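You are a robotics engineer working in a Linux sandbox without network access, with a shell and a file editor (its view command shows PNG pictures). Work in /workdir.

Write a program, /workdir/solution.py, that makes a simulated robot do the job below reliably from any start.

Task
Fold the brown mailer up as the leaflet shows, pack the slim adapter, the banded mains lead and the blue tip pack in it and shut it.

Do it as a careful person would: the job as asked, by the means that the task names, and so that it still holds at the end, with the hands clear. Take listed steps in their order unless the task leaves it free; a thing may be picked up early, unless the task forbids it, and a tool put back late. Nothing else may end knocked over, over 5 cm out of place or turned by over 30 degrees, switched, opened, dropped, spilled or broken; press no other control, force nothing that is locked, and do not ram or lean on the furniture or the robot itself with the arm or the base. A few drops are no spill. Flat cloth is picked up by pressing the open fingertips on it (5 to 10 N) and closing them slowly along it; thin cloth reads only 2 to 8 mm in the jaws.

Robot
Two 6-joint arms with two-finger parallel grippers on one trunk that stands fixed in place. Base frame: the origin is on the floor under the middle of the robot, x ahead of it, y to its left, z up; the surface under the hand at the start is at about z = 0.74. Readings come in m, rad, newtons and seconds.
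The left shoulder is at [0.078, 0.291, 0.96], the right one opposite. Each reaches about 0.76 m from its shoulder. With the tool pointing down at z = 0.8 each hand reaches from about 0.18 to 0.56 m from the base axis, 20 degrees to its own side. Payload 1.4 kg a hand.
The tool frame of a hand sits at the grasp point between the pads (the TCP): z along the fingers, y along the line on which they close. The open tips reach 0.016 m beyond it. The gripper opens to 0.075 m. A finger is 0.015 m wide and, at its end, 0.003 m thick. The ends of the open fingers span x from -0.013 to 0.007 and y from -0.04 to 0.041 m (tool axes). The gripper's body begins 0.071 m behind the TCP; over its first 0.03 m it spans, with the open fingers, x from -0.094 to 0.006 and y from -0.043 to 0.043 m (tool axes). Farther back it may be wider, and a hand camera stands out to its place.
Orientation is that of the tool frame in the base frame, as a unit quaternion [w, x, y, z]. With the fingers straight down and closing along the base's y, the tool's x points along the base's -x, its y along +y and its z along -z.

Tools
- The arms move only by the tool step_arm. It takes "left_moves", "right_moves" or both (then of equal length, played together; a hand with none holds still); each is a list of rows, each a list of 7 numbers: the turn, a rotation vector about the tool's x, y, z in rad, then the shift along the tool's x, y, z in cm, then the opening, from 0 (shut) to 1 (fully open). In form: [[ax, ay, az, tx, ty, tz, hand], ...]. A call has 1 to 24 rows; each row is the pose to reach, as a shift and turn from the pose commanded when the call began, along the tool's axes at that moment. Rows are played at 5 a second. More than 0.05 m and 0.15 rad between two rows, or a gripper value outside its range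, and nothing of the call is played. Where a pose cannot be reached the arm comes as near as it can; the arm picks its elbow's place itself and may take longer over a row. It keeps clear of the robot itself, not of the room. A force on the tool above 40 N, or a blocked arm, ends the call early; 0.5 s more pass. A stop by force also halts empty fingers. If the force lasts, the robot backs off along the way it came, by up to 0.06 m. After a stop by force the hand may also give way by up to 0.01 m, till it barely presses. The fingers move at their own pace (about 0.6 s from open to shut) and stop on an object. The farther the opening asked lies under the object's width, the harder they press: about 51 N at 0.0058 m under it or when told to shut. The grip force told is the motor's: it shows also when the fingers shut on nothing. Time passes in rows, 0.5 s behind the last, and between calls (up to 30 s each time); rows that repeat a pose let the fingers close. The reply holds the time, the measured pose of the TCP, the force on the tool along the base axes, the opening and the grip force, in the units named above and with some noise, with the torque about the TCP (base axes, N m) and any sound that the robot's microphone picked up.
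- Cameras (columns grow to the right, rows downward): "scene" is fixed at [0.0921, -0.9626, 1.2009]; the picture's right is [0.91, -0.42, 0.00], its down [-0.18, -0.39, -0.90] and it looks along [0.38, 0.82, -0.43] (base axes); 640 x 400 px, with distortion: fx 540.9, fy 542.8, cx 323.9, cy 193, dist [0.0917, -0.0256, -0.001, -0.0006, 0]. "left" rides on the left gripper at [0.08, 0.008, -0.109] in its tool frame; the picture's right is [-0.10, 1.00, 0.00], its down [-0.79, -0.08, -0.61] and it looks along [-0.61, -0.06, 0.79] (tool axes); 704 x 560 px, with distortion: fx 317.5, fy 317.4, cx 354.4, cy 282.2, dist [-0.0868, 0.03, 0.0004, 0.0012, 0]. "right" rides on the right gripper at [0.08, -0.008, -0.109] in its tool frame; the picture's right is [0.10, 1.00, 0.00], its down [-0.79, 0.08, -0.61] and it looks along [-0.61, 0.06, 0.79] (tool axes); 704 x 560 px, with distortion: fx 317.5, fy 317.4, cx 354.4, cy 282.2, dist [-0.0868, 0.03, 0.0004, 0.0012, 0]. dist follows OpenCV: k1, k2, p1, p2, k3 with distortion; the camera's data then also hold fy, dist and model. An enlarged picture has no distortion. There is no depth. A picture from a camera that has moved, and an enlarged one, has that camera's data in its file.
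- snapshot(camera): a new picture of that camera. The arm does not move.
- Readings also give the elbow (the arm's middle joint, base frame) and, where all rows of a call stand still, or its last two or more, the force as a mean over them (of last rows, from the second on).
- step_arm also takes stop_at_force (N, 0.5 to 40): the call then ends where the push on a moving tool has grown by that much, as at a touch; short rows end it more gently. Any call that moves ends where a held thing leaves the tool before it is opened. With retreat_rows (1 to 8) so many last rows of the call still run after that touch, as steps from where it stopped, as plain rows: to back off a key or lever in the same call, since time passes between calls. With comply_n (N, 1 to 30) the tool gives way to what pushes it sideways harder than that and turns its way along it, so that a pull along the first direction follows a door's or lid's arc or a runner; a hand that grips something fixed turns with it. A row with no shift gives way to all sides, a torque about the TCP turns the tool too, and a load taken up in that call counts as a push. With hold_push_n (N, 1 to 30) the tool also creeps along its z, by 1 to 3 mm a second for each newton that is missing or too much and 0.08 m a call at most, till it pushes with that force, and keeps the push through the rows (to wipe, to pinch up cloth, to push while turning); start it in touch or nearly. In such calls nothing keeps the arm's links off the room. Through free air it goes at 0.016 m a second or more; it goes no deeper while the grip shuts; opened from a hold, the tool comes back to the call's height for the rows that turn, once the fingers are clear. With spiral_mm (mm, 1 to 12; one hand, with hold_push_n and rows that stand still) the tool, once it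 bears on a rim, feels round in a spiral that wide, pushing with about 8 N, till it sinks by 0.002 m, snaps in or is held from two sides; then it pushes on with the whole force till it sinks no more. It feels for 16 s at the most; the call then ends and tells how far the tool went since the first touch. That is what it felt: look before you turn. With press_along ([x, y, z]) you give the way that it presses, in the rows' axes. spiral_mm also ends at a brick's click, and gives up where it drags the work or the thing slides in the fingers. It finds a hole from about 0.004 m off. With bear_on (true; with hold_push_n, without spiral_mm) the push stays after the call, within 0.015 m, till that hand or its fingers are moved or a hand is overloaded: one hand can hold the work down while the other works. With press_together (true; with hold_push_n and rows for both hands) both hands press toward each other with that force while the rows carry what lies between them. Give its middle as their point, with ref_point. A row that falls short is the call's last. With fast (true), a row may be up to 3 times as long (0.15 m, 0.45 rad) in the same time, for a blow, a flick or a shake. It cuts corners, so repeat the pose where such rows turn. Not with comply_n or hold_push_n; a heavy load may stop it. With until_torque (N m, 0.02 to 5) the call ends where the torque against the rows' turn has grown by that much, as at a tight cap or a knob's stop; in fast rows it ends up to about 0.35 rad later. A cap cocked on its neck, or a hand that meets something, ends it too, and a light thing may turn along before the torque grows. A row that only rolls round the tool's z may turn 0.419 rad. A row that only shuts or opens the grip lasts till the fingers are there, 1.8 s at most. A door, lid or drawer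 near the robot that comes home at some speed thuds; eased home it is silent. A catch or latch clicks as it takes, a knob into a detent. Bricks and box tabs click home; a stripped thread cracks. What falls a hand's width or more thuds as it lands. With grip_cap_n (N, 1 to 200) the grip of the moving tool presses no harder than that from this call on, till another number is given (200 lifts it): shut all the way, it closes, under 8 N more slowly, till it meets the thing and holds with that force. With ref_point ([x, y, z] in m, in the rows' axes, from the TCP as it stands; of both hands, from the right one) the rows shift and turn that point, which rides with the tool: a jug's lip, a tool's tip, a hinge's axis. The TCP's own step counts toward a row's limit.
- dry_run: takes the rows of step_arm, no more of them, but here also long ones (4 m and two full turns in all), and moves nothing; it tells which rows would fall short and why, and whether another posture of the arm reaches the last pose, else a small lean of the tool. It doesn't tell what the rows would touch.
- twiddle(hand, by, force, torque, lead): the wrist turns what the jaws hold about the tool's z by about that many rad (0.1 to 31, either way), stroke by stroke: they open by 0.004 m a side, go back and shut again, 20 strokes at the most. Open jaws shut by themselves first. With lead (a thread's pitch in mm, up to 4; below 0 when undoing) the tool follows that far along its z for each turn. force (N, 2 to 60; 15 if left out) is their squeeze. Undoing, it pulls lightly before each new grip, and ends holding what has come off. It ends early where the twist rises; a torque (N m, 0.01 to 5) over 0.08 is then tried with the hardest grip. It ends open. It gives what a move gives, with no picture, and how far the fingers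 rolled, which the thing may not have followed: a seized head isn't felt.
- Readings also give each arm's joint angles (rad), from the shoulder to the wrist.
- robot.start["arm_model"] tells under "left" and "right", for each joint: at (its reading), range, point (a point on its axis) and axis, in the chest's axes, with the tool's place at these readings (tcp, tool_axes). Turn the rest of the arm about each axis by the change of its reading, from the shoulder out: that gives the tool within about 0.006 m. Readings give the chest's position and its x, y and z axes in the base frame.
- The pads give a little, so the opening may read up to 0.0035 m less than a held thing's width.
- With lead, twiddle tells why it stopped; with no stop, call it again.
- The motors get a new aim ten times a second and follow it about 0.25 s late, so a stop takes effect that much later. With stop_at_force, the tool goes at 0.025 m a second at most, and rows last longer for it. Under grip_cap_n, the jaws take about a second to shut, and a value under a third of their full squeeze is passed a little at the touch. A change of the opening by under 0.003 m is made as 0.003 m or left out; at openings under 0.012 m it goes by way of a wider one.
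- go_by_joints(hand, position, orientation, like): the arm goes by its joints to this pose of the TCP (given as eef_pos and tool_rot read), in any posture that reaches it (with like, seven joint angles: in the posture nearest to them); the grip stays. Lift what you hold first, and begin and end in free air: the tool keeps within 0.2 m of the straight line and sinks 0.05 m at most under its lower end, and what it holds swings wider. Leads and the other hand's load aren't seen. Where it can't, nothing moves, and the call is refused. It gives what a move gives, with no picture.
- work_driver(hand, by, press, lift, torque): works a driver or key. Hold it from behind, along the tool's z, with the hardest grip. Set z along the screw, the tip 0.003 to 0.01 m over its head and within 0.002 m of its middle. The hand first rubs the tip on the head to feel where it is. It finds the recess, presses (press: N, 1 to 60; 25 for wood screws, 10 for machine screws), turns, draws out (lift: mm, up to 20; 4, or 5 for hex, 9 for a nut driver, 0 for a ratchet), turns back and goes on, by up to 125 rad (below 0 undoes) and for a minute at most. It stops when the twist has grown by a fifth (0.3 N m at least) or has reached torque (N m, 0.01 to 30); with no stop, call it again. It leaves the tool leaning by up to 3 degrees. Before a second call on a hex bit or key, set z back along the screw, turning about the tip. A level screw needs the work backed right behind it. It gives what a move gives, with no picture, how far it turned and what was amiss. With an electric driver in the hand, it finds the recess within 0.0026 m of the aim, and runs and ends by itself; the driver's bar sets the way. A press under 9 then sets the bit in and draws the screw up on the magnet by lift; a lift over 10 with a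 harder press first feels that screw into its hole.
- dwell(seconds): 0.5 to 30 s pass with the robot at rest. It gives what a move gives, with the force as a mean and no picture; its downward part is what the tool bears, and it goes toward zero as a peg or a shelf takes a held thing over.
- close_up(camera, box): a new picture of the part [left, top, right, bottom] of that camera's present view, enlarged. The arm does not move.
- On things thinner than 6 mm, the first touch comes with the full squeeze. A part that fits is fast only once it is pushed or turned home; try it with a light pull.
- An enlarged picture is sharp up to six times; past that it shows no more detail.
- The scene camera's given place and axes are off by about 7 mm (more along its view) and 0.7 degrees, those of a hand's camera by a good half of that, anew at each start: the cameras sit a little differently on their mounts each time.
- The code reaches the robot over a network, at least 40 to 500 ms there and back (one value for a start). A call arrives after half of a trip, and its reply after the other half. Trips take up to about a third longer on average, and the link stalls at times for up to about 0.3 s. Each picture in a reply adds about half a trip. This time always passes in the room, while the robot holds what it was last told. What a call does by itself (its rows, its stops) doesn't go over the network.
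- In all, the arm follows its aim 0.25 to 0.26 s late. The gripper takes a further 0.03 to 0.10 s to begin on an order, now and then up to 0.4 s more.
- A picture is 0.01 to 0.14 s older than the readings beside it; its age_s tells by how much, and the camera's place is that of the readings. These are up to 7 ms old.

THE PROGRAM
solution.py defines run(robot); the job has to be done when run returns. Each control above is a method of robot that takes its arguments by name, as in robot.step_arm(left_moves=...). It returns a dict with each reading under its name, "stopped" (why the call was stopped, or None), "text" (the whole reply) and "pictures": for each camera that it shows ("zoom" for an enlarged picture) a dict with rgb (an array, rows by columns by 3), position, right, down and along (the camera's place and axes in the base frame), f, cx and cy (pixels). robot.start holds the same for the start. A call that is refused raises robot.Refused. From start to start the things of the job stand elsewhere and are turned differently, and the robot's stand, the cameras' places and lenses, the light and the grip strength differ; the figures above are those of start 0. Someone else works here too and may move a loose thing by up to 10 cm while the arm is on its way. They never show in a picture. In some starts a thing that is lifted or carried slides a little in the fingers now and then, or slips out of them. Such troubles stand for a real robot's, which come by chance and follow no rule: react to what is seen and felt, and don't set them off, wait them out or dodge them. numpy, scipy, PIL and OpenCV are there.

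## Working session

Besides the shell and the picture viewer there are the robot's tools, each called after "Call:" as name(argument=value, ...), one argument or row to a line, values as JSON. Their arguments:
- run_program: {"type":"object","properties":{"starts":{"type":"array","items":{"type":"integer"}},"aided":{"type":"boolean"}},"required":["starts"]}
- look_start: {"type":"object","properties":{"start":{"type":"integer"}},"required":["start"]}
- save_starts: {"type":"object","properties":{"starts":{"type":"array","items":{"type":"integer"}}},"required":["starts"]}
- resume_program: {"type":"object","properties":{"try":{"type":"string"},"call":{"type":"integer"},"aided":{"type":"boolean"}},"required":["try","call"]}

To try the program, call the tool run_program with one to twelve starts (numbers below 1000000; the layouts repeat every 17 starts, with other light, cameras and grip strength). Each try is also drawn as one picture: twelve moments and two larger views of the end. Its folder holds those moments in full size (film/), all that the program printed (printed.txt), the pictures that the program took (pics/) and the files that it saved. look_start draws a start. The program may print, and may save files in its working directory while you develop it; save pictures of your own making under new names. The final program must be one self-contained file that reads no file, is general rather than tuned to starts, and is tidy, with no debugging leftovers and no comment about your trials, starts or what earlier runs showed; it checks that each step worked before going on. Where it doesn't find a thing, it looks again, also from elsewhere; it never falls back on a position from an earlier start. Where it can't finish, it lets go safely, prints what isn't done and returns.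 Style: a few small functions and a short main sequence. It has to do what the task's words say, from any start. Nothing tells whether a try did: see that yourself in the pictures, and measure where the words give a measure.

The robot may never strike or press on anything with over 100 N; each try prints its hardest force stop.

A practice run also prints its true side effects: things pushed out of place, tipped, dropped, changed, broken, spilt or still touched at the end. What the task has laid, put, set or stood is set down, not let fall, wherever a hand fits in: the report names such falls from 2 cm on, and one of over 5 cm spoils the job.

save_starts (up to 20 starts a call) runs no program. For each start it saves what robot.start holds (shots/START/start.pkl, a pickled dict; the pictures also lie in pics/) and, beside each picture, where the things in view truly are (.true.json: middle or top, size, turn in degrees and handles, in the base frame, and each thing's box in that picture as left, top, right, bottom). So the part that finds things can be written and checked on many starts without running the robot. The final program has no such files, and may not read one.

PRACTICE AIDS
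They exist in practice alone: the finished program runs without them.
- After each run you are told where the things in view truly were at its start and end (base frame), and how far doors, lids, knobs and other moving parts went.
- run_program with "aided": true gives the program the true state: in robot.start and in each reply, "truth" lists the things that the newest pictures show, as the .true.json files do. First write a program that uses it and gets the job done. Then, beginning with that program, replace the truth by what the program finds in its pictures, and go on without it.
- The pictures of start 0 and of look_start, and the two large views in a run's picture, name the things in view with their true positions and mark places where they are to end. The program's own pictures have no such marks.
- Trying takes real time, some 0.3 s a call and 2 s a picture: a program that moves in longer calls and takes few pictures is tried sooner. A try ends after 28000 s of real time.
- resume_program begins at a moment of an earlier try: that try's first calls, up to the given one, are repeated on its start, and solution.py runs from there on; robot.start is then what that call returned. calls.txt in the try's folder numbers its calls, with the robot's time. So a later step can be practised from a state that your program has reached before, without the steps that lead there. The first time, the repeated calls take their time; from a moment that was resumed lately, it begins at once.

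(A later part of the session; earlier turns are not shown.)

```bash
cd /workdir; cat src/h_fold.py src/i_lid.py src/z_cell.py; cat dev/harness.py dev/h_truth.py dev/mk.py dev/off.py dev/mv.py dev/show.py
```

```text
# ---------------------------------------------------------------- folding

def rest_pose(hand):
    return hand.at(180, -45, 200, aim(-85, 8, 6), within=hand.cell.station)


def rest(*hands):
    move(*(hand.to(rest_pose(hand), grip=OPEN, push=0) for hand in hands), pace=BRISK)


def press(hand, x, y, tool, force):
    """Hold the card down with shut fingers."""
    hand.go(hand.at(x, y, 17, tool), pace=BRISK, hold=0)
    hand.go(hand.at(x, y, 1, tool), pace=6, hold=0)
    hand.go(push=-force * Z, least=3, hold=0)


def lift(hand, height):
    hand.go(push=0, relax=True, least=2, hold=0)
    hand.go(frame(height * Z) @ hand.goal(), hold=0)


def brace(helper, hold, push, share=.7):
    """The holding hand's leg: it takes up what the other hand pushes sideways."""
    return helper.to(push=hold + share * np.array([push[0], -push[1], 0, 0, 0, 0]))


def prise(hand, edge, inward, tool, rise, weight=16, squeeze=5.5, ahead=0):
    """Give a flat panel its first bend: pinch its edge off the table and roll over the fingertip that stands on it."""
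    inward = np.array([*inward, 0.])
    finger = FINGER * np.sign(tool[:, 1] @ inward)
    x, y = edge + (OPEN - 3) * inward[:2]

    def stand(z, tilt):
        return hand.at(x, y, z, turn(np.cross(Z, inward), tilt) @ tool, finger)

    force = ahead * inward - weight * Z
    hand.go(stand(40, -3), stand(14, -3), grip=OPEN, pace=BRISK, hold=0)
    hand.go(stand(0, -3), pace=6)
    hand.go(push=np.r_[force, np.cross(finger * tool[:, 1], force)], least=3, hold=0)
    hand.go(stand(0, -2), grip=0, squeeze=squeeze, least=4, hold=2)
    hand.go(stand(0, rise), pace=(20, 3.4))
    hand.go(grip=OPEN, push=0, least=2, hold=0)
    hand.go(stand(25, rise), stand(70, 0), pace=BRISK, hold=0)


def prise_flap(hand):
    prise(hand, (244.3, 0), (-1, 0), aim(-90, 0, 10), 40)


def prise_back_ear(hand):
    prise(hand, (160, 90), (-1, 0), aim(-90, 0, 26), 34)


def prise_front(hand):
    prise(hand, (60, -132), (0, 1), aim(0, 8, 0), 33, weight=20, squeeze=8.5, ahead=3)


def sweep(hand, hinge, outward, tool, finger, upto, force, hold, radius=50, stride=15, inward=2.5, slide=45):
    """Swing a panel up round its hinge with a fingertip under it, pushing harder wherever it stalls."""
    outward, angle = np.array(outward, float), None
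    for _ in range(20):
        tip, before = hand.where(finger), angle
        out, up = (tip[:2] - hinge) @ outward, tip[2] - 1.5
        angle, reach = np.degrees(np.arctan2(up, out)), np.hypot(out, up)
        if angle > upto - 4:
            return
        if before is not None and angle < before + .6 * stride:
            force += 1
        pull, reach = (inward, reach) if angle < slide else (0, max(radius, reach - 4))
        cos, sin = polar(min(angle + stride, upto))
        push = np.r_[-outward * (force * sin + pull * cos), force * cos - pull * sin]
        move(hand.to(hand.at(*(hinge + outward * reach * cos), 1.5 + reach * sin, tool, finger), push=push),
             brace(hand.other, hold, push), pace=12)
    raise Trouble('a panel would not swing up')


def raise_front(hand):
    """Fold the front wall right over, so that it springs back to upright."""
    helper, tool, holder = hand.other, aim(0, 22, 22), aim(-90, 25, 0)

    def under(out, z):
        return hand.at(40, -64 - out, z, tool, FINGER)

    def round_hinge(angle, radius):
        out, up = polar(angle, radius)
        return hand.at(48, -64 - out, 1.5 + up, aim(0, 22, 15))

    move(hand.to(under(78, 60), grip=OPEN), helper.to(helper.at(45, 16, 70, holder), grip=0),
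         squeeze=200, pace=BRISK, hold=0)
    press(helper, 35, 10, holder, 22)
    hold = helper.order.push
    hand.go(under(76, 30), under(73, 6), pace=12)
    hand.go(under(63, 6), push=2 * Y, pace=8)
    sweep(hand, (40, -64), (0, -1), tool, FINGER, 120, 4, hold)
    hand.go(round_hinge(135, 50), grip=0, pace=12)
    move(hand.to(round_hinge(150, 50), push=(0, 2, -5)), helper.to(push=hold), pace=12)
    hand.go(round_hinge(168, 50), push=-7 * Z, pace=10)
    hand.go(*(round_hinge(angle, 52) for angle in (150, 120, 90, 70)), round_hinge(75, 90), push=0)
    lift(helper, 100)


def fold_front_ear(hand):
    """Sweep a front ear round until it lies against the front wall and pinch it there; it springs back square."""
    helper, holder = hand.other, aim(-90, 12, 3)

    def behind(x, y, z, grip):
        return hand.at(x, y, z, aim(0, 28, 10), -grip / 2)

    move(hand.to(behind(140, -112, 95, 0), behind(140, -112, 24, 0), grip=0),
         helper.to(helper.at(40, -45, 100, holder), helper.at(40, -50, 20, holder), grip=0), pace=BRISK, hold=0)
    press(helper, 40, -55.5, holder, 18)
    for x, y, grip in (140, -85, 0), (142, -62, 30), (132, -38, 60), (106, -24, 75), (85, -26, 75), (68, -36, 75):
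        hand.go(behind(x, y, 24, grip), grip=grip, pace=12)
        if hand.where(-grip / 2)[0] > x + 25:
            raise Trouble('a front ear jammed')
    hand.go(hand.at(62, -48, 26, aim(0, 28, 0), -FINGER / 2), grip=FINGER, hold=2)
    hand.go(hand.at(62, -63, 26, aim(0, 28, 0)), grip=0, squeeze=15, hold=3)
    hand.go(grip=45, hold=2)
    hand.go(behind(72, -34, 24, OPEN), behind(88, -26, 24, OPEN), behind(118, -26, 24, OPEN), grip=OPEN, hold=0)
    hand.go(behind(135, -26, 100, OPEN), pace=BRISK, hold=0)
    lift(helper, 100)


def fold_back_ear(hand):
    """Fold a back ear over while the back wall still lies flat; it springs back to upright."""
    helper, tool, holder = hand.other, aim(-80, 35, 33), aim(-90, 20, 10)

    def beside(x, z):
        return hand.at(x, 88, z, tool)

    move(hand.to(beside(168, 100), beside(168, 60), grip=0),
         helper.to(helper.at(60, 40, 120, holder), helper.at(30, 98, 60, holder), grip=0),
         squeeze=200, pace=BRISK, hold=0)
    press(helper, 30, 98, holder, 16)
    hold = helper.order.push
    hand.go(beside(172, 15), hold=0)
    hand.go(beside(170, -6), pace=7)
    z = hand.where()[2] + 2.5
    hand.go(beside(170, z), beside(165, z), beside(152, z), push=-X, pace=8)
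    sweep(hand, (100, 88), (1, 0), tool, 0, 150, 2, hold, radius=42, stride=22, inward=1, slide=30)
    move(hand.to(beside(58, 13), push=-3 * Z), helper.to(push=hold), pace=10)
    hand.go(beside(70, 35), beside(100, 45), beside(115, 45), beside(125, 100), push=0)
    lift(helper, 100)


def raise_back(hand):
    """Lift the back wall by one ear and then the other; this hand stays on, holding the wall up and the floor down."""
    helper = hand.other

    def ear(who, wall, lean, y=102, z=38, inward=0):
        along, up = polar(wall)
        return who.at(99, 64 + (y - 64) * along - z * up, 1.5 + (y - 64) * up + z * along, aim(-90, inward, lean))

    move(helper.to(ear(helper, 0, 14, z=85), grip=41), hand.to(hand.at(120, 10, 110, aim(-90, 10, 5)), grip=41),
         pace=BRISK, hold=0)
    helper.go(ear(helper, 0, 8), pace=12)
    helper.go(grip=0, squeeze=200, hold=4)
    helper.go(push=-5 * Z, least=2, hold=0)
    helper.go(*(ear(helper, wall, wall + 8) for wall in (15, 30, 45)), push=(0, 0, -6, 280), pace=(20, 4))
    hand.go(ear(hand, 45, 0, 110, 78), pace=BRISK, hold=0)
    hand.go(ear(hand, 45, -1), pace=12)
    hand.go(grip=0, hold=4)
    move(helper.to(push=0), hand.to(push=(0, 0, -6, 280)), least=2, hold=0)
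    helper.go(grip=FINGER, hold=2)
    helper.go(ear(helper, 45, 50, z=80), helper.at(150, -10, 120, aim(-90, 20, 25)), pace=BRISK, hold=0)
    hand.go(*(ear(hand, wall, wall - 46) for wall in (60, 75, 90)), push=(0, 0, -8, 280), pace=(20, 4))
    hand.go(ear(hand, 90, 44, inward=5), push=(0, 0, -14, 100), least=3)


def right_front(hand):
    """Push the front wall a little past upright, so that its ears lie flat on the floor."""
    tool = aim(0, 25, 15)
    hand.go(hand.at(90, -100, 110, tool), hand.at(70, -100, 50, tool), grip=0, pace=BRISK, hold=0)
    hand.go(hand.at(70, -64, 50, tool), push=1.5 * Y, pace=10)
    hand.go(hand.at(70, -100, 50, tool), hand.at(110, -90, 120, tool), push=0, hold=0)


def roll_wall(hand, weight):
    """Raise a side flap, fork its inner wall over the ears and down, and squeeze the two walls together."""
    helper = hand.other

    def flap(x, z, lean, finger=0, back=24):
        return hand.at(x, -12, z, aim(-90, lean, back), finger)

    def work(pose, push, grip=None, **how):
        push = np.array([push[0], 0, push[1]])
        move(hand.to(pose, grip=grip, push=push), brace(helper, hold, push, 1.1), **how)

    move(hand.to(flap(200, 110, 30), flap(258, 50, 55, back=10), grip=0),
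         helper.to(push=np.r_[0, 0, -weight, helper.order.push[3:]]), pace=BRISK, hold=0)
    hold = helper.order.push
    hand.go(flap(256, 15, 55, back=10), flap(250, 7, 55, back=10), pace=12)
    work(flap(228, 8, 55, back=10), (-.5, .7), pace=8)
    for angle, radius, back in (20, 122, 12), (42, 116, 16), (62, 112, 20), (78, 112, 24):
        out, up = polar(angle, radius)
        work(flap(103 + out, up, 55, back=back), polar(angle + 90, 1.6), pace=12)
    hand.go(flap(122, 114, 60, FINGER), grip=OPEN, ramp=True, pace=8)
    for x, force in (140, -2), (122, -3), (107, -3.5):
        work(flap(x, 50, 60, -FINGER), (force, 0), pace=12)
    for lean, grip, z, push in ((55, 50, 56, (-3, -2)), (48, 30, 60, (-3, -5)), (38, 19, 61, (-3, -8)),
                                (22, 17, 55, (-2, -10)), (10, 17, 44, (-1, -10)), (2, 19, 26, (-1, -6))):
        work(flap(105, z, lean, -grip / 2), push, grip, ramp=True, squeeze=200, pace=(8, 4.6), least=3)
    work(flap(100, 20, 0), (0, -3), 0, squeeze=200, least=2, hold=4)


def click_wall(hand):
    """Tip the rolled wall inward, so that its tabs drop into their slots."""
    hand.go(push=-8 * Z, grip=0, squeeze=20, least=2, hold=0)
    for lean in 8, 15:
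        hand.go(hand.at(100 + polar(lean, 25)[1], -12, 19, aim(-90, -lean, 24)), hold=2)
    hand.go(hand.at(100, -12, 22, aim(-90, 0, 24)), push=0, least=2, hold=0)
    hand.go(grip=FINGER, hold=2)


def hold_wall(hand):
    """Hold the mailer down by a rolled side wall."""
    hand.go(hand.at(100, -5, 25, aim(-90, 0, 24)), hold=0)
    hand.go(grip=0, squeeze=200, hold=3)
    hand.go(push=-10 * Z, least=2, hold=0)


def let_go_ear(hand):
    hand.go(push=0, least=2, hold=0)
    hand.go(grip=FINGER, hold=2)
    hand.go(hand.at(105, 0, 95, aim(-90, 5, 40)), hand.at(150, -12, 125, aim(-90, 20, 24)), pace=BRISK)


def let_go_wall(hand):
    hand.go(push=0, least=2, hold=0)
    hand.go(grip=FINGER, hold=2)
    hand.go(hand.at(100, -12, 100, aim(-90, 0, 24)), pace=BRISK, hold=0)
    rest(hand)


# ---------------------------------------------------------------- the lid

def on_lid(panel, x, y, z=1.5, **angles):
    """Where a point of the flat blank lies when the back wall stands, with the lid's creases at these angles."""
    return carry(panel_poses({'back': 90, **angles})[panel], (x, y, z))


def astride(hand, panel, x, y, slant, **angles):
    """The pose that holds a panel of the lid at this point, the fingers lying along it at a slant."""
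    along = np.array([*-polar(slant)[::-1], 0])
    tool = panel_poses({'back': 90, **angles})[panel][:3, :3] @ np.stack([np.cross(Z, along), Z, along], 1)
    return hand.at(*on_lid(panel, x, y, **angles), tool)


def bend_wings(*hands):
    """Take both wings and bend them in as far as the hands can."""
    def wing(hand, angle, x=125):
        return astride(hand, 'right wing', x, 200 + .55 * (x - 125), 60, **{'right wing': angle})

    move(*(h.to(h.at(210, 0, 185, aim(0, 50, 10)), wing(h, 5, 185), grip=52) for h in hands), pace=BRISK, hold=0)
    move(*(h.to(wing(h, 5)) for h in hands), pace=12)
    move(*(h.to(grip=0) for h in hands), squeeze=200, hold=3)
    move(*(h.to(*(wing(h, angle) for angle in (20, 35, 50, 65)), push=(0, 0, -2, 0, 0, -160)) for h in hands), hold=0)
    for hand in hands:
        hand.go(*(wing(hand, angle) for angle in (80, 96, 112)))
        hand.go(*(wing(hand, angle) for angle in (96, 80, 62)), push=0, pace=(20, 8), hold=0)
    move(*(h.to(grip=30) for h in hands), hold=2)
    move(*(h.to(wing(h, 62, 175), h.at(165, 15, 170, aim(-45, 55, 20))) for h in hands), pace=BRISK, hold=0)


def crease_wings(*hands):
    """Push both wings over onto the lid and pinch them there; they spring back square."""
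    def jaws(x, ahead, grip, push=None, **how):
        move(*(h.to(h.at(x, 62.5 - ahead, 142.5, aim(0, 55, 0), grip / 2), grip=grip, push=push) for h in hands),
             ramp=True, **how)

    jaws(160, 33, 60, pace=BRISK, hold=0)
    jaws(122, 33, 55, pace=12)
    for x, ahead, grip, force in (100, 37, 52, 2), (85, 36, 44, 3.5), (66, 30, 35, 3), (64, 12, 16, 1):
        jaws(x, ahead, grip, -force * X, pace=8, least=3)
    move(*(h.to(h.at(64, 61, 142.5, aim(0, 55, 0)), grip=0, push=0) for h in hands), squeeze=25, hold=4)
    jaws(66, 36, 44, squeeze=200, least=3, hold=0)
    jaws(125, 40, 55, pace=15, hold=0)
    move(*(h.to(h.at(190, 0, 170, aim(-30, 40, 15))) for h in hands), pace=BRISK, hold=0)


def bend_tuck(hand):
    """Take the tuck from above and bend it forward."""
    def tuck(angle, y=288):
        return astride(hand, 'tuck', 30, y, 28, tuck=angle)

    hand.go(hand.at(170, -40, 220, aim(-45, 15, 22)), hand.at(70, 10, 290, aim(0, 25, 20)), tuck(10, 330),
            grip=OPEN, pace=BRISK, hold=0)
    hand.go(tuck(10), pace=12)
    hand.go(grip=0, squeeze=200, hold=3)
    hand.go(tuck(30), tuck(50), tuck(74), push=(0, 0, -4, 120), pace=(20, 4.6))
    hand.go(tuck(38), push=0, hold=0)
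    hand.go(grip=FINGER, hold=2)
    hand.go(tuck(38, 335), hand.at(190, -20, 230, aim(-10, 30, 30)), pace=BRISK, hold=0)


def lower_lid(hand):
    """Draw the lid down by its tuck, fold the tuck under and slip it in behind the front wall."""
    helper, stop = hand.other, aim(-75, 52, -12)

    def on_tuck(lid, tuck, back, grip, off=0):
        return hand.at(*on_lid('tuck', 15, 298, off, lid=lid, tuck=tuck), aim(0, 20, back), grip / 2)

    def draw(lid, tuck, back, grip, push):
        move(hand.to(on_tuck(lid, tuck, back, grip), grip=grip, push=(0, *push)),
             helper.to(push=-max(0, push[0] - 2) * Y), ramp=True, pace=8)

    move(hand.to(hand.at(130, 0, 265, aim(0, 25, 18)), on_tuck(0, 35, 16, 0, -22), grip=0), helper.to(grip=0),
         pace=BRISK, hold=0)
    hand.go(on_tuck(0, 35, 16, 0, -5), pace=10)
    for step in (8, 46, 12, 0, (-1, -1.5)), (25, 48, 10, 0, (-.5, -2)), (45, 52, 10, OPEN, (0, -2)):
        draw(*step)
    helper.go(helper.at(160, 55, 125, aim(-60, 45, 5)), helper.at(100, 84, 85, aim(-75, 52, -5)),
              helper.at(-5, 84, 35, stop), pace=BRISK, hold=0)
    helper.go(helper.at(-5, 69, 25, stop), pace=10)
    for step in (50, 70, 10, OPEN, (3, -3)), (52, 90, 15, OPEN, (4, -3)), (54, 106, 15, OPEN, (4, -3)):
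        draw(*step)
    for y, z, back, push in (-53, 92, 6, (3, -3)), (-54, 88, 0, (1, -6)), (-62, 84, 0, (0, -7)):
        move(hand.to(hand.at(15, y, z, aim(0, 20, back), FINGER), push=(0, *push)), helper.to(push=0), pace=8)
    hand.go(hand.at(15, -66, 150, aim(0, 20, 0), FINGER), push=0, pace=10)
    helper.go(helper.at(-5, 84, 35, stop), helper.at(100, 84, 95, aim(-75, 52, -5)),
              helper.at(160, 55, 125, aim(-60, 45, 5)), pace=BRISK, hold=0)


def press_lid(hand):
    """Press the lid home."""
    tool = aim(0, 20, 10)
    hand.go(hand.at(25, -30, 135, tool), grip=0, pace=BRISK, hold=2)
    for y, z, force in (-34, 98, 2), (-38, 85, 3), (-40, 75, 4), (-40, 70, 6), (-40, 70, 12):
        hand.go(hand.at(25, y, z, tool), push=-force * Z, pace=8)
    hand.go(push=-2 * Z, least=3)
    hand.go(hand.at(25, -40, 120, tool), push=0, pace=8)


# ---------------------------------------------------------------- the job

class Cell:
    """The robot with its two hands, and what is known of the mailer."""

    def __init__(self, robot):
        self.robot, self.reply, self.mailer = robot, robot.start, Mailer()
        self.left, self.right = Hand(self, 'left'), Hand(self, 'right')
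        self.hands = self.left, self.right
        self.rounds = []          # sightings of the flat blank
        self.places = {}          # where each thing was last seen
        self.taken = None         # the map's cells that are not free table
        self.station = None       # the pose at which the mailer is folded

    def call(self, control, **arguments):
        try:
            reply = getattr(self.robot, control)(**arguments)
        except self.robot.Refused as refusal:
            raise Trouble(str(refusal))
        if 'left_eef_pos' in reply:
            self.reply = reply
        return reply



# ================= dev harness (never part of the final program)
import pickle,time,traceback,sys
np.set_printoptions(precision=1,suppress=True,linewidth=200)
class D: log=[]; tag=''; calls=0; truth={}; G=np.eye(4); states={}; moves=[]; t0=time.time()
_call=Cell.call
def call(self,control,**k):
    r=_call(self,control,**k); D.calls+=1
    for t in r.get('truth') or []: D.truth['brown mailer tuck flap' if 'tuck' in t['name'] else t['name']]=t
    D.fresh=r.get('truth')
    if r.get('stopped'): print('  STOP',D.tag,D.calls,r['stopped'][:70])
    if 'heard' in r.get('text',''): print('  ',D.tag,D.calls,r['text'][r['text'].index('heard'):][:40].split('\n')[0])
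    if control=='step_arm': D.moves.append((D.tag,D.calls,r['t'],{h.name:dict(where=h.where(),width=h.width,force=r[h.name+'_contact_force']) for h in self.hands if h.name+'_moves' in k}))
    return r
Cell.call=call
_snapshot=snapshot
def snapshot(hand):
    p=_snapshot(hand); c=hand.cell
    D.log.append(dict(tag=D.tag,call=D.calls,hand=hand.name,shot=dict(p.shot,rgb=cv2.imencode('.png',p.shot['rgb'],[cv2.IMWRITE_PNG_COMPRESSION,1])[1]),q=p.joints,width=p.width,truth=D.fresh,errors=hand.errors.copy(),mount=hand.given_mount,pose=c.mailer.pose.copy(),angles=dict(c.mailer.angles),G=D.G,places={t.name:v for t,v in c.places.items()}))
    return p
def xyyaw(T): return np.r_[T[:2,3],heading(T)]
def true_pose():
    m=D.truth['brown mailer']; yaw=m['yaw']; a,b=(D.truth.get(f'brown mailer {s} outer wall') for s in('left','right'))
    if a and b:
        d=np.subtract(b['pivot'],a['pivot']); y=np.degrees(np.arctan2(d[1],d[0])); yaw=np.clip(y,yaw-.5,yaw+.5)
    return on_table(*(1000*np.array(m['centre'][:2])),yaw)
NAMES={n:'brown mailer '+{'front':'front wall','back':'back wall','tuck':'tuck flap'}.get(n,n.replace('wing','lid wing')) for n in list(PANELS)[1:]}
def true_angles(): return {n:D.truth[v]['now'] for n,v in NAMES.items() if v in D.truth}
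def short(n): return ''.join(w[0] for w in n.split())+('g' if 'wing' in n else '')
def fmt(A,ref): return ' '.join(f'{short(n)}{v:.0f}' for n,v in A.items() if abs(v-ref.get(n,0))>2.5)
def save_state(c,i):
    D.states[i]=dict(call=D.calls,hands={h.name:{k:(tuple(v) if k=='order' else v) for k,v in vars(h).items() if k!='cell'} for h in c.hands},pose=c.mailer.pose,angles=dict(c.mailer.angles),places={t.name:v for t,v in c.places.items()},taken=None if c.taken is None else np.packbits(c.taken),station=c.station,G=D.G,truth=dict(D.truth))
def load_state(robot,S):
    c=Cell.__new__(Cell); c.robot,c.reply,c.mailer=robot,robot.start,Mailer(); c.rounds=[]
    for n,v in S['hands'].items():
        h=Hand.__new__(Hand); vars(h).update(v,cell=c); h.order=Order(*h.order); setattr(c,n,h)
    c.hands=c.left,c.right; c.mailer.pose,c.mailer.angles=S['pose'],S['angles']; c.places={t:S['places'][t.name] for t in THINGS if t.name in S['places']}
    c.taken=None if S['taken'] is None else np.unpackbits(S['taken'])[:len(MAP_X)*len(MAP_Y)].reshape(len(MAP_X),-1)>0
    c.station=S['station']; D.G=S['G']; D.calls=S['call']; D.truth=S['truth']; return c
def dump(): pickle.dump(D.log,open('log.pkl','wb')); pickle.dump(D.states,open('states.pkl','wb')); pickle.dump(D.moves,open('moves.pkl','wb'))
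def tlook(c,*hands):
    before=dict(c.mailer.angles)
    for h in hands: snapshot(h); h.anchor()
    snapshot_scene=c.call('snapshot',camera='scene') if SCENE else None
    T=D.G@true_pose(); d=xyyaw(inv(c.mailer.pose)@T); c.mailer.pose=T; c.mailer.angles.update(true_angles())
    for e in D.log[-len(hands):]: e['true']=(T,dict(c.mailer.angles))
    print(D.tag,D.calls,d,fmt(c.mailer.angles,before))
SCENE=False
def steps(c):
    L,R=c.hands
    def S(f,*a,look=(L,R),r=True):
        def g():
            f(*a)
            if r: rest(L,R)
            if look: tlook(c,*look)
        return f.__name__+':'+''.join(h.name[0] for h in a if hasattr(h,'name')),g
    def gauge(): D.G=c.mailer.pose@inv(true_pose()); print('station',xyyaw(c.station),'at',xyyaw(c.mailer.pose),'gauge',xyyaw(c.mailer.pose)-xyyaw(true_pose()),len(c.rounds),[len(r) for r in c.rounds])
    def half_rest(h): rest(h); tlook(c,h)
    out=[S(survey,c,look=None,r=False),S(square_blank,c,look=None),S(gauge,r=False)]
    for h in R,L: out+=[S(prise_flap,h),S(prise_back_ear,h)]
    out+=[S(prise_front,R),S(raise_front,R),S(fold_front_ear,R),S(fold_front_ear,L),S(fold_back_ear,R),S(fold_back_ear,L)]
    N=dict(look=None,r=False)
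    out+=[S(raise_back,L,**N),S(half_rest,R,**N),S(right_front,R,**N),S(half_rest,R,**N),S(roll_wall,R,20,**N),S(click_wall,R,**N),S(hold_wall,R,**N),S(let_go_ear,L,**N),S(half_rest,L,**N),S(roll_wall,L,16,**N),S(let_go_wall,R,**N),S(click_wall,L,**N),S(let_go_wall,L)]
    out+=[S(pack,c,t) for t in THINGS]+[S(bend_wings,L,R),S(crease_wings,L,R),S(bend_tuck,R),S(lower_lid,R),S(press_lid,R)]
    return out
_set_down=set_down
def set_down(g,place,*way):
    ok=_set_down(g,place,*way); t=D.truth.get(g.thing.name); c=g.hand.cell
    G=c.mailer.pose@inv(true_pose()); T=G@on_table(*(1000*np.array(t['centre'][:2])),t['yaw'])
    print(' ',g.thing.name[:6],g[2:],ok,'aim',xyyaw(place),'true off',xyyaw(inv(place)@T),'seen off',xyyaw(inv(place)@c.places[g.thing]) if g.thing in c.places else None); return ok
_close_in=close_in
def close_in(g):
    ok=_close_in(g)
    if not ok: print('  close_in failed',g.thing.name,D.calls,round(g.hand.width))
    return ok
_drag=drag_blank
def drag_blank(c):
    a=true_pose(); d=xyyaw(inv(c.mailer.pose)@c.station); _drag(c); snapshot(c.left); print('  drag',d,'went',xyyaw(inv(a)@true_pose()))
_cal=calibrate
def calibrate(c,r):
    m=_cal(c,r); print('  cal',round(m,2),[len(a) for a in r]); return m
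def run(robot):
    c=Cell(robot) if STATE is None else load_state(robot,STATE)
    try:
        for i,(tag,g) in list(enumerate(steps(c)))[FIRST:LAST]:
            D.tag=f'{i}.{tag}'; save_state(c,i); g()
        save_state(c,i+1)
    except Exception: print('FAIL',D.tag,D.calls,[f"{f.name}:{f.lineno}" for f in traceback.extract_tb(sys.exc_info()[2])][2:],repr(sys.exc_info()[1]))
    dump(); print('t',round(c.reply['t']),'calls',D.calls,'real',round(time.time()-D.t0))
"""usage: mk.py HARNESS [first last [run]]  -> solution.py ; 'final' for the plain program"""
import sys,glob,pickle
src=''.join(open(f).read() for f in sorted(glob.glob('/workdir/src/[a-z]_*.py'))); a=sys.argv[1:]
if a[0]!='final':
    first,last=(int(a[1]),int(a[2])) if len(a)>1 else (0,99); st=None
    if len(a)>3: st=pickle.load(open(glob.glob(f'/workdir/runs/{a[3]}/states.pkl')[0],'rb'))[first]; print('resume at call',st['call'])
    src+=open('/workdir/dev/harness.py').read()+f'FIRST,LAST={first},{last}\nSTATE=pickle.loads({pickle.dumps(st)!r})\n'+open(f'/workdir/dev/h_{a[0]}.py').read()
compile(src,'s','exec'); open('/workdir/solution.py','w').write(src)
"""offline helpers: exec this file to load the program's parts and logged pictures"""
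import sys,glob,pickle,time,numpy as np
from show import grid
np.set_printoptions(precision=2,suppress=True,linewidth=200,legacy='1.25')
exec(''.join(open(f).read() for f in sorted(glob.glob('/workdir/src/[a-z]_*.py'))))
class FakeRobot:
    Refused=RuntimeError
    def __init__(s,start): s.start=start
def cell_for(start=0): return Cell(FakeRobot(pickle.load(open('/workdir/shots/0/start.pkl','rb'))))
def rgb_of(e): return e['shot']['rgb'] if e['shot']['rgb'].ndim==3 else cv2.imdecode(e['shot']['rgb'],1)
def pic(c,e):
    h=getattr(c,e['hand']); h.errors,h.given_mount=e['errors'].copy(),e['mount']; c.reply=dict(c.reply,**{h.name+'_gripper_width':e['width']/1000})
    p=Picture(h,dict(e['shot'],rgb=rgb_of(e))); p.joints=e['q']; p.tag=e['tag']; p.truth=e.get('truth')
    c.mailer.pose,c.mailer.angles=e['pose'].copy(),dict(e['angles']); c.places={t:e['places'][t.name] for t in THINGS if t.name in e['places']}; return p
def load(run): return cell_for(),pickle.load(open(glob.glob(f'/workdir/runs/{run}')[0]+'/log.pkl','rb'))
def xyyaw(T): return np.r_[T[:2,3],heading(T)]
def truth_of(e,name):
    t={t['name']:t for t in e['truth']}.get(name); return None if t is None else on_table(*(1000*np.array(t['centre'][:2])),t['yaw'])
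def draw(p,camera,angles,k=2):
    im=cv2.resize(p.shot['rgb'],None,fx=k,fy=k,interpolation=cv2.INTER_CUBIC)
    for u,v in outline(p,camera,angles)[2]: cv2.circle(im,(int(k*u+k/2),int(k*v+k/2)),k,(0,255,0),-1)
    cs,_=cv2.findContours(p.clear.astype(np.uint8),cv2.RETR_LIST,cv2.CHAIN_APPROX_SIMPLE); cv2.drawContours(im,[k*c for c in cs],-1,(255,0,0),1)
    return im[:410*k]
import sys,pickle,glob,numpy as np
np.set_printoptions(precision=0,suppress=True,linewidth=200)
for m in pickle.load(open(glob.glob(f'/workdir/runs/{sys.argv[1]}/moves.pkl')[0],'rb')):
    if int(sys.argv[2])<=m[1]<=int(sys.argv[3]): print(m[1],m[0][:12],*[f"{h[0]} {v['where']} w{v['width']:.1f} F{np.array(v['force'])}" for h,v in m[3].items()],*m[4:])
import sys,pickle,glob,numpy as np,cv2
from PIL import Image
def grid(ims,cols,w,labels=None):
    out=[]
    for i,m in enumerate(ims):
        m=cv2.resize(np.ascontiguousarray(m),(w,int(m.shape[0]*w/m.shape[1])),interpolation=cv2.INTER_AREA)
        if labels: cv2.putText(m,str(labels[i]),(4,16),0,.5,(255,255,0),1)
        out.append(m)
    H=max(m.shape[0] for m in out); out=[np.pad(m,((0,H-m.shape[0]),(0,0),(0,0))) for m in out]; out+=[0*out[0]]*(-len(out)%cols)
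    Image.fromarray(np.vstack([np.hstack(out[i:i+cols]) for i in range(0,len(out),cols)])).save('/workdir/pics/a.png')
if __name__=='__main__':
    L=pickle.load(open(glob.glob(f'/workdir/runs/{sys.argv[1]}/log.pkl')[0],'rb')); L=eval('L'+sys.argv[4]) if len(sys.argv)>4 else L
    grid([cv2.imdecode(e['shot']['rgb'],1)[:430] for e in L],int(sys.argv[2]),int(sys.argv[3]),[f"{e['tag']} {e['hand']}" for e in L])
```

```bash
cd /workdir; ls runs | tail -8; ls runs/080_start10; head -c 1500 runs/080_start10/calls.txt; echo; tail -60 runs/080_start10/printed.txt; cat dev/exp.py | head -220
```

```text
078_start8
078_start9
079_start10
079_start5
079_start9
080_start10
080_start5
080_start9
calls.txt
film
film.png
log.pkl
moves.pkl
pics
printed.txt
solution.py
states.pkl
1 2.0 s step_arm
2 2.0 s snapshot
3 2.2 s snapshot
4 3.0 s go_by_joints
5 3.8 s go_by_joints
6 6.3 s step_arm
7 6.4 s snapshot
8 6.5 s snapshot
9 8.3 s step_arm
10 8.4 s snapshot
11 8.6 s snapshot
12 11.6 s step_arm
13 11.7 s snapshot
14 11.9 s snapshot
15 21.4 s step_arm
16 22.1 s step_arm
17 22.2 s snapshot
18 24.1 s step_arm
19 24.1 s snapshot
20 26.0 s step_arm
21 26.0 s snapshot
22 29.1 s step_arm
23 30.1 s step_arm
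24 32.4 s step_arm
25 37.0 s step_arm
26 38.3 s step_arm
27 40.9 s step_arm
28 42.7 s step_arm
29 42.7 s snapshot
30 42.8 s snapshot
31 43.7 s go_by_joints
32 46.0 s step_arm
33 46.1 s snapshot
34 46.2 s snapshot
35 49.4 s step_arm
36 53.2 s step_arm
37 53.2 s snapshot
38 55.1 s step_arm
39 55.1 s snapshot
40 57.0 s step_arm
41 57.1 s snapshot
42 60.2 s step_arm
43 61.1 s step_arm
44 66.5 s step_arm
45 68.7 s step_arm
46 70.3 s step_arm
47 72.4 s step_arm
48 72.5 s snapshot
49 75.2 s step_arm
50 78.0 s step_arm
51 78.0 s snapshot
52 79.9 s step_arm
53 79.9 s snapshot
54 81.8 s step_arm
55 81.8 s snapshot
56 84.9 s step_arm
57 86.1 s step_arm
58 89.9 s step_arm
59 92.1 s step_arm
60 93.5 s step_arm
61 95.4 s step_arm
62 95.5 s snapshot
63 98.0 s step_arm
64 101.6 s step_arm
65 101.6 s snapshot
66 103.5 s step_arm
67 103.6 s snapshot
68 105.5 s step_arm
69 105.5 s snapshot
70 108.8 s step_arm
71 109.7 s step_arm
72 113.3 s step_arm
73 115.5 s step_arm
74 116.9 s step_arm
75 118.8 s step_arm
76 118.9 s snapshot
77 121.6 s step_arm
78 124.4 s step_arm
79 125.5 s 
  cal 0.43 [8]
  STOP 1.square_blank: 24 stopped in row 6 (left hand): the held thing left the tool; the comman
  slim a (15, 0) False aim [532. 372. -60.] true off [-167.9 -117.6  156.8] seen off None
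  slim a (15, 0) True aim [532. 372. -60.] true off [ 4.1 -5.5 -1.2] seen off [-0.5 -3.5 -3. ]
  banded (15, 0) True aim [328. 496.  30.] true off [  -3.3   -1.6 -176.2] seen off [-1.5  0.   2. ]
  blue t (15, 0) True aim [ 380. -352.    0.] true off [ -6.6  -4.2 179.8] seen off [-3.5 -5.   0.5]
  drag [-49.2  76.6  14.1] went [-51.6  77.4  11.2]
  cal 0.62 [8, 10]
station [365.  80. -90.] at [367.4  82.9 -92.5] gauge [11.4 -2.1 -0.9] 2 [8, 10]
2.gauge: 106 [-0.  0. -0.] 
3.prise_flap:r 116 [ 1.  -1.   0.2] riw15
4.prise_back_ear:r 126 [-1.   1.  -0.2] rbe10
5.prise_flap:l 136 [-5.  -0.1 -0.3] 
6.prise_back_ear:l 146 [ 3.  -0.9 -0. ] lbe15
7.prise_front:r 156 [ 0.  -1.  -0.3] 
FAIL 8.raise_front:r 161 ['raise_front:1095', 'go:260', 'move:315'] Trouble('an arm fell short')
t 245 calls 161 real 226
B=pose([.366,-.027,.740],Rz(-78))
def ori(az,lean=0,toward=0):
    """camera side at azimuth az; tool points `lean` degrees from straight down toward azimuth `toward`"""
    return Rz(toward)@Ry(-lean)@Rz(az-toward)@np.diag([1.,-1,-1])
def tip(x,y,z,R,off=(0,0,.014)):
    return B@pose(np.array([x,y,z])/1000-R@off,R)
SH={'brown mailer ':'','right ':'R','left ':'L','front ':'F','back ':'B','outer wall':'out','inner wall':'in','wall top':'top','lid wing':'wing',' wall':'','wall':'',' ':''}
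def fB(*f): return B[:3,:3]@f
LAST={}
def state(A,r=None,full=False):
    r=r or A.r; out=[]
    for t in r.get('truth',[]):
        n=t['name']
        if n=='brown mailer':
            c=inv(B)@[*t['centre'],1]; out.insert(0,f"box {c[0]*1000:.0f},{c[1]*1000:.0f},{c[2]*1000:.0f} y{t['yaw']:.0f} t{t['tilt']}")
        elif 'now' in t and abs(t['now']-(0 if full else LAST.get(n,0)))>1.2:
            LAST[n]=t['now']
            for a,b in SH.items(): n=n.replace(a,b)
            out.append(f"{n} {t['now']:.0f}")
    return ' | '.join(out)
def tippos(A,h,off=(0,0,.014)): return (1000*(inv(B)@A.true(h)@[*off,1])[:3]).round(1)
def rep(A,tag,*hs): print(A.n,tag,*[f"{h[0]}({','.join('%.1f'%v for v in tippos(A,h))}) P({','.join('%.1f'%v for v in B[:3,:3].T@A.push(h))})" for h in hs],'::',state(A))
def look(A,name,w=110,at=(0,0,30)):
    p=A.robot.start['pictures']['scene'] if 'scene' in A.robot.start.get('pictures',{}) else SCENE
    d=(B@[*np.array(at)/1000,1])[:3]-p['position']; u=p['cx']+p['f']*(d@p['right'])/(d@p['along']); v=p['cy']+p['f']*(d@p['down'])/(d@p['along'])
    r=A.zoom([max(0,int(u-w)),max(0,int(v-w/1.6)),int(u+w),int(v+w/1.6)],f'z{A.n:03d}_{name}'); print('   look',name,state(A,r))
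SCENE={'position':np.array([0.0921,-0.9626,1.2009]),'right':np.array([0.9055,-0.4243,0.]),'down':np.array([-0.1833,-0.3911,-0.9019]),'along':np.array([0.3827,0.8167,-0.4319]),'f':540.9,'cx':323.9,'cy':193.0}
def sync(A):
    """blank frame from the truth"""
    global B
    T={t['name']:t for t in A.r['truth']}; m=T['brown mailer']; yaw=np.radians(m['yaw'])
    for a,b in [('left outer wall','right outer wall')]:
        a,b='brown mailer '+a,'brown mailer '+b
        if a in T and b in T:
            d=np.array(T[b]['pivot'])-T[a]['pivot']; yaw=np.arctan2(d[1],d[0])
    B=pose([*m['centre'][:2],.740],rv([0,0,yaw])); print('   B',m['centre'],np.degrees(yaw).round(1))
def run(robot):
    A=Arms(robot,CAL,STATE)
    try:
        sync(A); main(A)
    finally: A.save()
L_,R_='left','right'
def aim(az,inward=0,back=0): return rv(np.radians([back,inward,0]))@Rz(az)@np.diag([1.,-1,-1])
def at(h,x,y,z,R,fy=0,F=None):
    s=-SIDE[h]; M=np.diag([s,1,1]); N=np.diag([1,s,1])
    p=np.array([x,y,z])/1000-R@[0,fy/1000,.014]
    return (B if F is None else F)@pose(M@p,M@R@N)
def fH(h,x,y,z): return B[:3,:3]@[-SIDE[h]*x,y,z]
def where(A,h,fy=0):
    s=-SIDE[h]; return (1000*(inv(B)@A.true(h)@[0,s*fy/1000,.014,1])[:3]*[s,1,1]).round(1)
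QUIET=[0]
def rp(A,tag,*hs):
    if QUIET[0] and tag not in('off','let','hold','pinch'): return
    o=[]
    for h in hs:
        h,fy=(h,0) if isinstance(h,str) else h
        o.append(f"{h[0]}({','.join('%.1f'%v for v in where(A,h,fy))}) P({','.join('%.0f'%v for v in B[:3,:3].T@A.push(h)*[-SIDE[h],1,1])})")
    print(A.n,f"{A.r['t']:.0f}s",tag,*o,'::',state(A))
Z3=np.zeros(3)
FAST=dict(step=.035,turn=.14)
def press(A,h,x,y,R,n,fy=0,z=3):
    A.move({h:at(h,x,y,z+14,R,fy)},hold=0,**FAST)
    A.move({h:at(h,x,y,z-2,R,fy)},step=.006,hold=0)
    A.move({},force={h:[0,0,-n]},least=3,hold=0)
def unpress(A,h,up=40):
    A.move({},force={h:Z3},relax=[h],hold=0,least=2)
    A.move({h:pose([0,0,up/1000])@A.goal[h]},hold=0)
def trick(A,h,x,y,d,R,fy,L,top,holder=None,N=11,D=7,tries=3,skew=0,name='front wall',step=.006):
    """edge point x,y; d inward unit; L lever; top = angle"""
    d=np.array(d,float); e=d+skew*np.array([-d[1],d[0]]); P=lambda s,z:at(h,x+s*d[0],y+s*d[1],z,R,fy); F=lambda n,z:fH(h,n*e[0],n*e[1],z)
    hold=A.force[holder][:3].copy(); S=lambda:((where(A,h,fy)[:2]-[x,y])@d).round(1); Z=lambda:where(A,h,fy)[2]
    for k in range(tries):
        A.move({h:P(-5,12)},grip={h:1},hold=0,**FAST); A.move({h:P(-5,-3)},step=.006); o=['land',S(),Z()]
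        A.move({h:P(0,-3)},force={h:F(N,-D),holder:hold-F(N*.3,0)},relax=[h],least=4); o+=['seat',S(),Z()]
        A.move({},force={h:F(6,0)},least=2,hold=0); o+=['unl',S(),Z()]
        s0,z0=S(),Z(); t=np.radians(top)*np.array([.25,.6,1])
        A.move({h:[P(L*(1-np.cos(a)),z0+L*np.sin(a)) for a in t]},step=step); o+=['lift',S(),Z(),'ang',ang(A,name)]
        rad=np.hypot(L-S()+s0,Z()-z0); print(A.n,name,*o,'dr',(rad-L).round(1),state(A).split('|')[0])
        A.move({h:P(-10,z0+L*np.sin(t[-1]))},force={h:Z3,holder:hold},least=3,hold=0)
        if rad>L-8: return True
def arcB(th,r,x=72,off=6):
    t=np.radians(th); return x,64+r*np.cos(t)+off*np.sin(t),1.5+r*np.sin(t)-off*np.cos(t)
def mount(h):
    s=SIDE[h]; R=np.array([[-.0975*s,.9952,0],[-.787,-.077*s,-.612],[-.609,-.0597*s,.791]]).T; u,_,vt=np.linalg.svd(R); return pose([.08,.008*s,-.109],u@vt)
def tipzoom(A,h,fy,name,w=50,x=.003):
    Y=(inv(mount(h))@[x,-SIDE[h]*fy/1000,.014,1])[:3]; u=354+317*Y[0]/Y[2]; v=282+317*Y[1]/Y[2]
    A.zoom([int(u-w),int(v-w*.8),int(u+w),int(v+w*.8)],f'z{A.n:03d}_{name}',h)
def ang(A,n='front wall'):
    for t in A.r['truth']:
        if t['name']=='brown mailer '+n: return t['now']
def slow(A,h,x,y,d,o,fy,L,g,name,zs,n1=6,skew=0,step=.003):
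    d=np.array(d,float); e=d+skew*np.array([-d[1],d[0]]); P=lambda s,z:at(h,x+s*d[0],y+s*d[1],z,o,fy); F=lambda n,z:fH(h,n*e[0],n*e[1],z); hold=A.force[g][:3].copy()
    A.move({h:P(-5,12)},grip={h:1},hold=0,**FAST); A.move({h:P(-5,-3)},step=.006)
    A.move({h:P(0,-3)},force={h:F(11,-7),g:hold-F(3,0)},relax=[h],least=4)
    A.move({},force={h:F(n1,0)},least=2); rp(A,'unl',(h,fy))
    for z in zs:
        A.move({h:P(L-np.sqrt(L*L-z*z),z)},step=step); rp(A,f'z{z}',(h,fy)); print('      F',A.r[h+'_contact_force'])
        if ang(A,name)<1 and z>4: break
    A.move({h:P(-10,z)},force={h:Z3,g:hold},least=3); rp(A,'free',(h,fy))
def wrench(T,f,fy,h):
    f=np.array(f,float); return np.r_[f,np.cross(T[:3,1]*-SIDE[h]*fy/1000,f)]
def pinch(A,h,x,y,d,R0,top,name,W=16,N=5.5,gap=3,lean=3,fwd=0):
    d=np.array([*d,0.]); fy=37.5*np.sign(R0[:,1]@d); x,y=[x,y]+(75-gap)*d[:2]
    P=lambda z,a:at(h,x,y,z,rv(np.radians(a)*np.cross([0,0,1],d))@R0,fy)
    def say(t): print('  ',A.n,name,t,where(A,h,fy),where(A,h,-fy),'w',A.r[h+'_gripper_width'],A.r[h+'_gripper_force'],ang(A,name))
    A.move({h:[P(40,-lean),P(14,-lean)]},grip={h:1},hold=0,**FAST); A.move({h:P(0,-lean)},step=.006,hold=1); say('touch')
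    A.move({},force={h:wrench(P(1,-lean),fH(h,*(fwd*d-[0,0,W])),fy,h)},least=3,hold=0); say('land')
    A.move({h:P(0,-2)},grip={h:0},grip_cap_n=N,least=4,hold=2); say('grip')
    fy*=A.r[h+'_gripper_width']/.075
    A.move({h:P(0,top)},turn=.06); say('up')
    A.move({},grip={h:1},force={h:Z3},least=2,hold=0)
    A.move({h:[P(25,top),P(70,0)]},hold=0,**FAST); rp(A,'off',(h,fy))

def edge(th,L,s,lam):
    """(distance outward from the hinge, height) of a fingertip that overlaps the panel's free edge by s"""
    t=np.radians(th); l=np.radians(min(lam,90-th))
    return L*np.cos(t)+1.5*np.sin(t)-s*np.sin(l),1.5+L*np.sin(t)-1.5*np.cos(t)-s*np.cos(l)
def sweep(A,h,hinge,d,R,fy,upto,ft,g=None,rend=50,name=None,dth=15,fr0=2.5,slide=45):
    """hinge point (x,y), d = unit direction in which the flat panel points"""
    d=np.array(d,float); hold=A.force[g][:3].copy() if g else None
    for k in range(20):
        w=where(A,h,fy); u,z=(w[:2]-hinge)@d,w[2]-1.5; a0=np.degrees(np.arctan2(z,u)); r=np.hypot(u,z)
        if k:
            if not QUIET[0]: print('   ',A.n,name,f'ft{ft} a{a0:.0f} r{r:.0f}',(B[:3,:3].T@A.push(h)).round(0),state(A))
            if a0<last+.6*dth: ft+=1
        if a0>upto-4: break
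        last=a0; a=np.radians(min(a0+dth,upto)); fr=fr0 if a0<slide else 0
        if a0>=slide: r=max(rend,r-4)
        f=fH(h,*(-d*(ft*np.sin(a)+fr*np.cos(a))),ft*np.cos(a)-fr*np.sin(a)); F={h:f}
        if g: F[g]=hold-.7*f*[1,1,0]
        A.move({h:at(h,*(hinge+d*r*np.cos(a)),1.5+r*np.sin(a),R,fy)},force=F,step=.012,hold=1)
    return hold
def fear(A,h,g):
    o=aim(0,28,10); P=lambda x,y,z,gg:at(h,x,y,z,o,-37.5*gg)
    A.move({h:P(140,-112,95,0),g:at(g,40,-45,100,aim(-90,12,3))},grip={h:0,g:0},hold=0,**FAST)
    A.move({h:P(140,-112,24,0),g:at(g,40,-50,20,aim(-90,12,3))},hold=0,**FAST); press(A,g,40,-55.5,aim(-90,12,3),18); rp(A,'ear',h,g)
    for x,y,gg in [(140,-85,0),(142,-62,.4),(132,-38,.8),(106,-24,1),(85,-26,1),(68,-36,1)]:
        A.move({h:P(x,y,24,gg)},grip={h:gg},step=.012); rp(A,f'ear{x,y}',(h,-37.5*gg))
        if where(A,h,-37.5*gg)[0]>x+25: look(A,'jam'); raise RuntimeError('jam')
    look(A,'ear')
    o=aim(0,28,0)
    A.move({h:P(62,-48,26,.5)},grip={h:.5},hold=2); rp(A,'ear',h)
    A.move({h:P(62,-63,26,0)},grip={h:0},grip_cap_n=15,hold=3); rp(A,'pinch',h); print(A.r[h+'_gripper_width'])
    A.move({},grip={h:.6},hold=2); o=aim(0,28,10); A.move({h:[P(72,-34,24,1),P(88,-26,24,1),P(118,-26,24,1)]},grip={h:1},hold=0); rp(A,'let',h); A.move({h:P(135,-26,100,1)},hold=0,**FAST); unpress(A,g,100); rp(A,'off',h); look(A,'ear')

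def bear(A,h,g):
    o=aim(-90,40,15); P=lambda x,z:at(h,x,92,z,o)
    A.move({h:P(168,60),g:at(g,30,98,60,aim(-90,20,10))},grip={h:0,g:0},grip_cap_n=200,hold=0,**FAST)
    press(A,g,30,98,aim(-90,20,10),16)
    A.move({h:P(172,15)},hold=0); A.move({h:P(170,-6)},step=.007); rp(A,'down',h,g); z=where(A,h)[2]+2.5
    A.move({h:[P(170,z),P(165,z),P(152,z)]},force={h:fH(h,-1,0,0)},step=.008); rp(A,'in',h)
    hold=sweep(A,h,(100,92),(1,0),o,0,150,2,g,rend=42,name='ear',dth=22,fr0=1,slide=30)
    A.move({h:P(58,13)},force={h:[0,0,-3],g:hold},step=.01); rp(A,'over',h)
    A.move({h:[P(70,35),P(100,45),P(115,45),P(125,85)]},force={h:Z3}); unpress(A,g,60); rp(A,'off',h)

def earpt(th,y=106,z=46):
    t=np.radians(th); return 64+(y-64)*np.cos(t)-z*np.sin(t),1.5+(y-64)*np.sin(t)+z*np.cos(t)


def raiseB(A,h,g):
    P=lambda h,th,b,y=102,z=38:at(h,99,*earpt(th,y,z),aim(-90,0,b))
    W=lambda n:np.r_[0,0,-n,fB(.28,0,0)]
    A.move({g:P(g,0,14,102,85),h:at(h,120,10,110,aim(-90,10,5))},grip={h:.55,g:.55},hold=0,**FAST)
    A.move({g:P(g,0,8)},step=.012); rp(A,'ear',g)
    A.move({},grip={g:0},grip_cap_n=200,hold=4); print(A.r[g+'_gripper_width'],A.r[g+'_gripper_force'])
    A.move({},force={g:[0,0,-5]},hold=0,least=2)
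    A.move({g:[P(g,th,th+8) for th in (15,30,45)]},force={g:W(6)},turn=.07); rp(A,f'B45',g)
    A.move({h:P(h,45,0,110,78)},hold=0,**FAST); A.move({h:P(h,45,-1)},step=.012); rp(A,'ear',h)
    A.move({},grip={h:0},hold=4); print(A.r[h+'_gripper_width'],A.r[h+'_gripper_force'])
    A.move({},force={g:Z3,h:W(6)},least=2,hold=0); A.move({},grip={g:.5},hold=2); rp(A,'over',h,g)
    A.move({g:[P(g,45,50,102,80),at(g,150,-10,120,aim(-90,20,25))]},hold=0,**FAST); rp(A,'free',h)
    for ths in ((60,75),(90,)):
        A.move({h:[P(h,th,th-46) for th in ths]},force={h:W(8)},turn=.07); rp(A,f'B{ths}',h)
    A.move({},force={h:np.r_[0,0,-14,fB(.1,0,0)]},least=3); rp(A,'hold',h); look(A,'B')

def roll(A,h,g,y=-12,b=24,W=20):
    P=lambda x,z,lam,fy=0,b=b:at(h,x,y,z,aim(-90,lam,b),fy)
    def say(t): rp(A,t,h); print('  ',A.r[h+'_gripper_width'],A.r[h+'_gripper_force'],[ang(A,h+' '+n) for n in('outer wall','wall top','inner wall')])
    A.move({h:[P(200,110,30),P(258,50,55,b=10)]},grip={h:0},force={g:np.r_[0,0,-W,A.force[g][3:]]},hold=0,**FAST); hold=A.force[g].copy()
    F=lambda x,z:{h:fH(h,x,0,z),g:hold-six(fH(h,1.1*x,0,0))}
    A.move({h:[P(256,15,55,b=10),P(250,7,55,b=10)]},step=.012); rp(A,'down',h,g)
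    A.move({h:P(228,8,55,b=10)},force=F(-.5,.7),step=.008); rp(A,'in',h)
    for a,r,bb in ((20,122,12),(42,116,16),(62,112,20),(78,112,24)):
        a=np.radians(a); A.move({h:P(103+r*np.cos(a),r*np.sin(a),55,b=bb)},force=F(-1.6*np.sin(a),1.6*np.cos(a)),step=.012); rp(A,'flap',h)
    A.move({h:P(122,114,60,37.5)},grip={h:1},ramp=True,step=.008); rp(A,'open',(h,37.5))
    for x,f in ((140,-2),(122,-3),(107,-3.5)):
        A.move({h:P(x,50,60,-37.5)},force=F(f,0),step=.012); rp(A,f'fork{x}',(h,-37.5),(h,37.5))
    for lam,w,z,f in ((55,50,56,(-3,-2)),(48,30,60,(-3,-5)),(38,19,61,(-3,-8)),(22,17,55,(-2,-10)),(10,17,44,(-1,-10)),(2,19,26,(-1,-6))):
        A.move({h:P(105,z,lam,-w/2)},grip={h:w/75},ramp=True,force=F(*f),turn=.08,least=3,step=.008,grip_cap_n=200); say(f'lam{lam}')
    A.move({h:P(100,20,0)},grip={h:0},least=2,force=F(0,-3),grip_cap_n=200,hold=4); say('shut')
    A.move({},force={h:[0,0,-8]},grip={h:0},grip_cap_n=20,least=2,hold=0)
    for lam in (-8,-15):
        A.move({h:P(100+25*np.sin(np.radians(-lam)),19,lam)},hold=2); say(f'lam{lam}')
    A.move({h:P(100,22,0)},force={h:Z3},least=2,hold=0); A.move({},grip={h:.5},hold=2); say('open'); look(A,'rolled')

ITEMS={'slim adapter':(104,48,26),'banded mains lead':(100,32,18),'blue tip pack':(55,40,18)}
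def itempose(A,n,fallback=None):
    for t in A.r['truth']:
        if t['name']==n: return t['centre'],t['yaw'],t.get('tilt')
    return fallback
def pack(A,h,n,c,yaw,x,y,off,b=15,z=9):
    L,W,H=ITEMS[n]; G=lambda F,up:F@pose([0,-off/1000,(z+up)/1000],aim(-90,0,b))@pose([0,0,-.014])
    Fs=[pose([*c[:2],.74],Rz(yaw+a)) for a in(90,-90)]; F=max(Fs,key=lambda F:min(margin(h,G(F,0)),margin(h,G(F,110))))
    print(n,[margin(h,G(F,0)) for F in Fs],margin(h,G(F,110)))
    A.move({h:G(F,110)},grip={h:1},hold=0,**FAST); A.move({h:G(F,0)},step=.015); A.move({},grip={h:0},grip_cap_n=25,hold=6); print(A.r[h+'_gripper_width'],A.r[h+'_gripper_force'])
    P=B@pose([x/1000,y/1000,.003])
    A.move({h:[G(F,110),G(P@pose([0,-.01,0]),105),G(P,70)]},**FAST); print(itempose(A,n)); A.move({h:G(P,0)},step=.012); rp(A,'down',h)
    A.move({},grip={h:(W+7)/75},hold=3); A.move({h:[G(P,25),G(P@pose([0,-.01,0]),100)]}); t=itempose(A,n)
    if t: print((inv(B)@[*t[0],1])[:3]*1000,t[1:]); rp(A,'off',h)

def hinge(p,axis,deg): o=pose(np.array([*p,1.5])/1000); return o@pose(R=rv(np.radians(deg)*np.array([*axis,0.])))@inv(o)
def lidT(lid,Bw=90): return hinge((0,64),(1,0),Bw)@hinge((0,132),(1,0),lid)
def tuckT(lid,t): return lidT(lid)@hinge((0,256),(1,0),t)
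def wingT(lid,w): return lidT(lid)@hinge((91.9,0),(0,-1),w)
def pt(T,x,y,z=1.5): return 1000*(T@[x/1000,y/1000,z/1000,1])[:3]
def on(h,T,x,y,lam):
    l=np.radians(lam); d=np.array([-np.sin(l),-np.cos(l),0]); R=np.stack([np.cross([0,0,1],d),[0,0,1],d],1)
    return at(h,*pt(T,x,y),T[:3,:3]@R)
def tuckfold(A,h):
    G=lambda t,y=288:on(h,tuckT(0,t),30,y,28)
```

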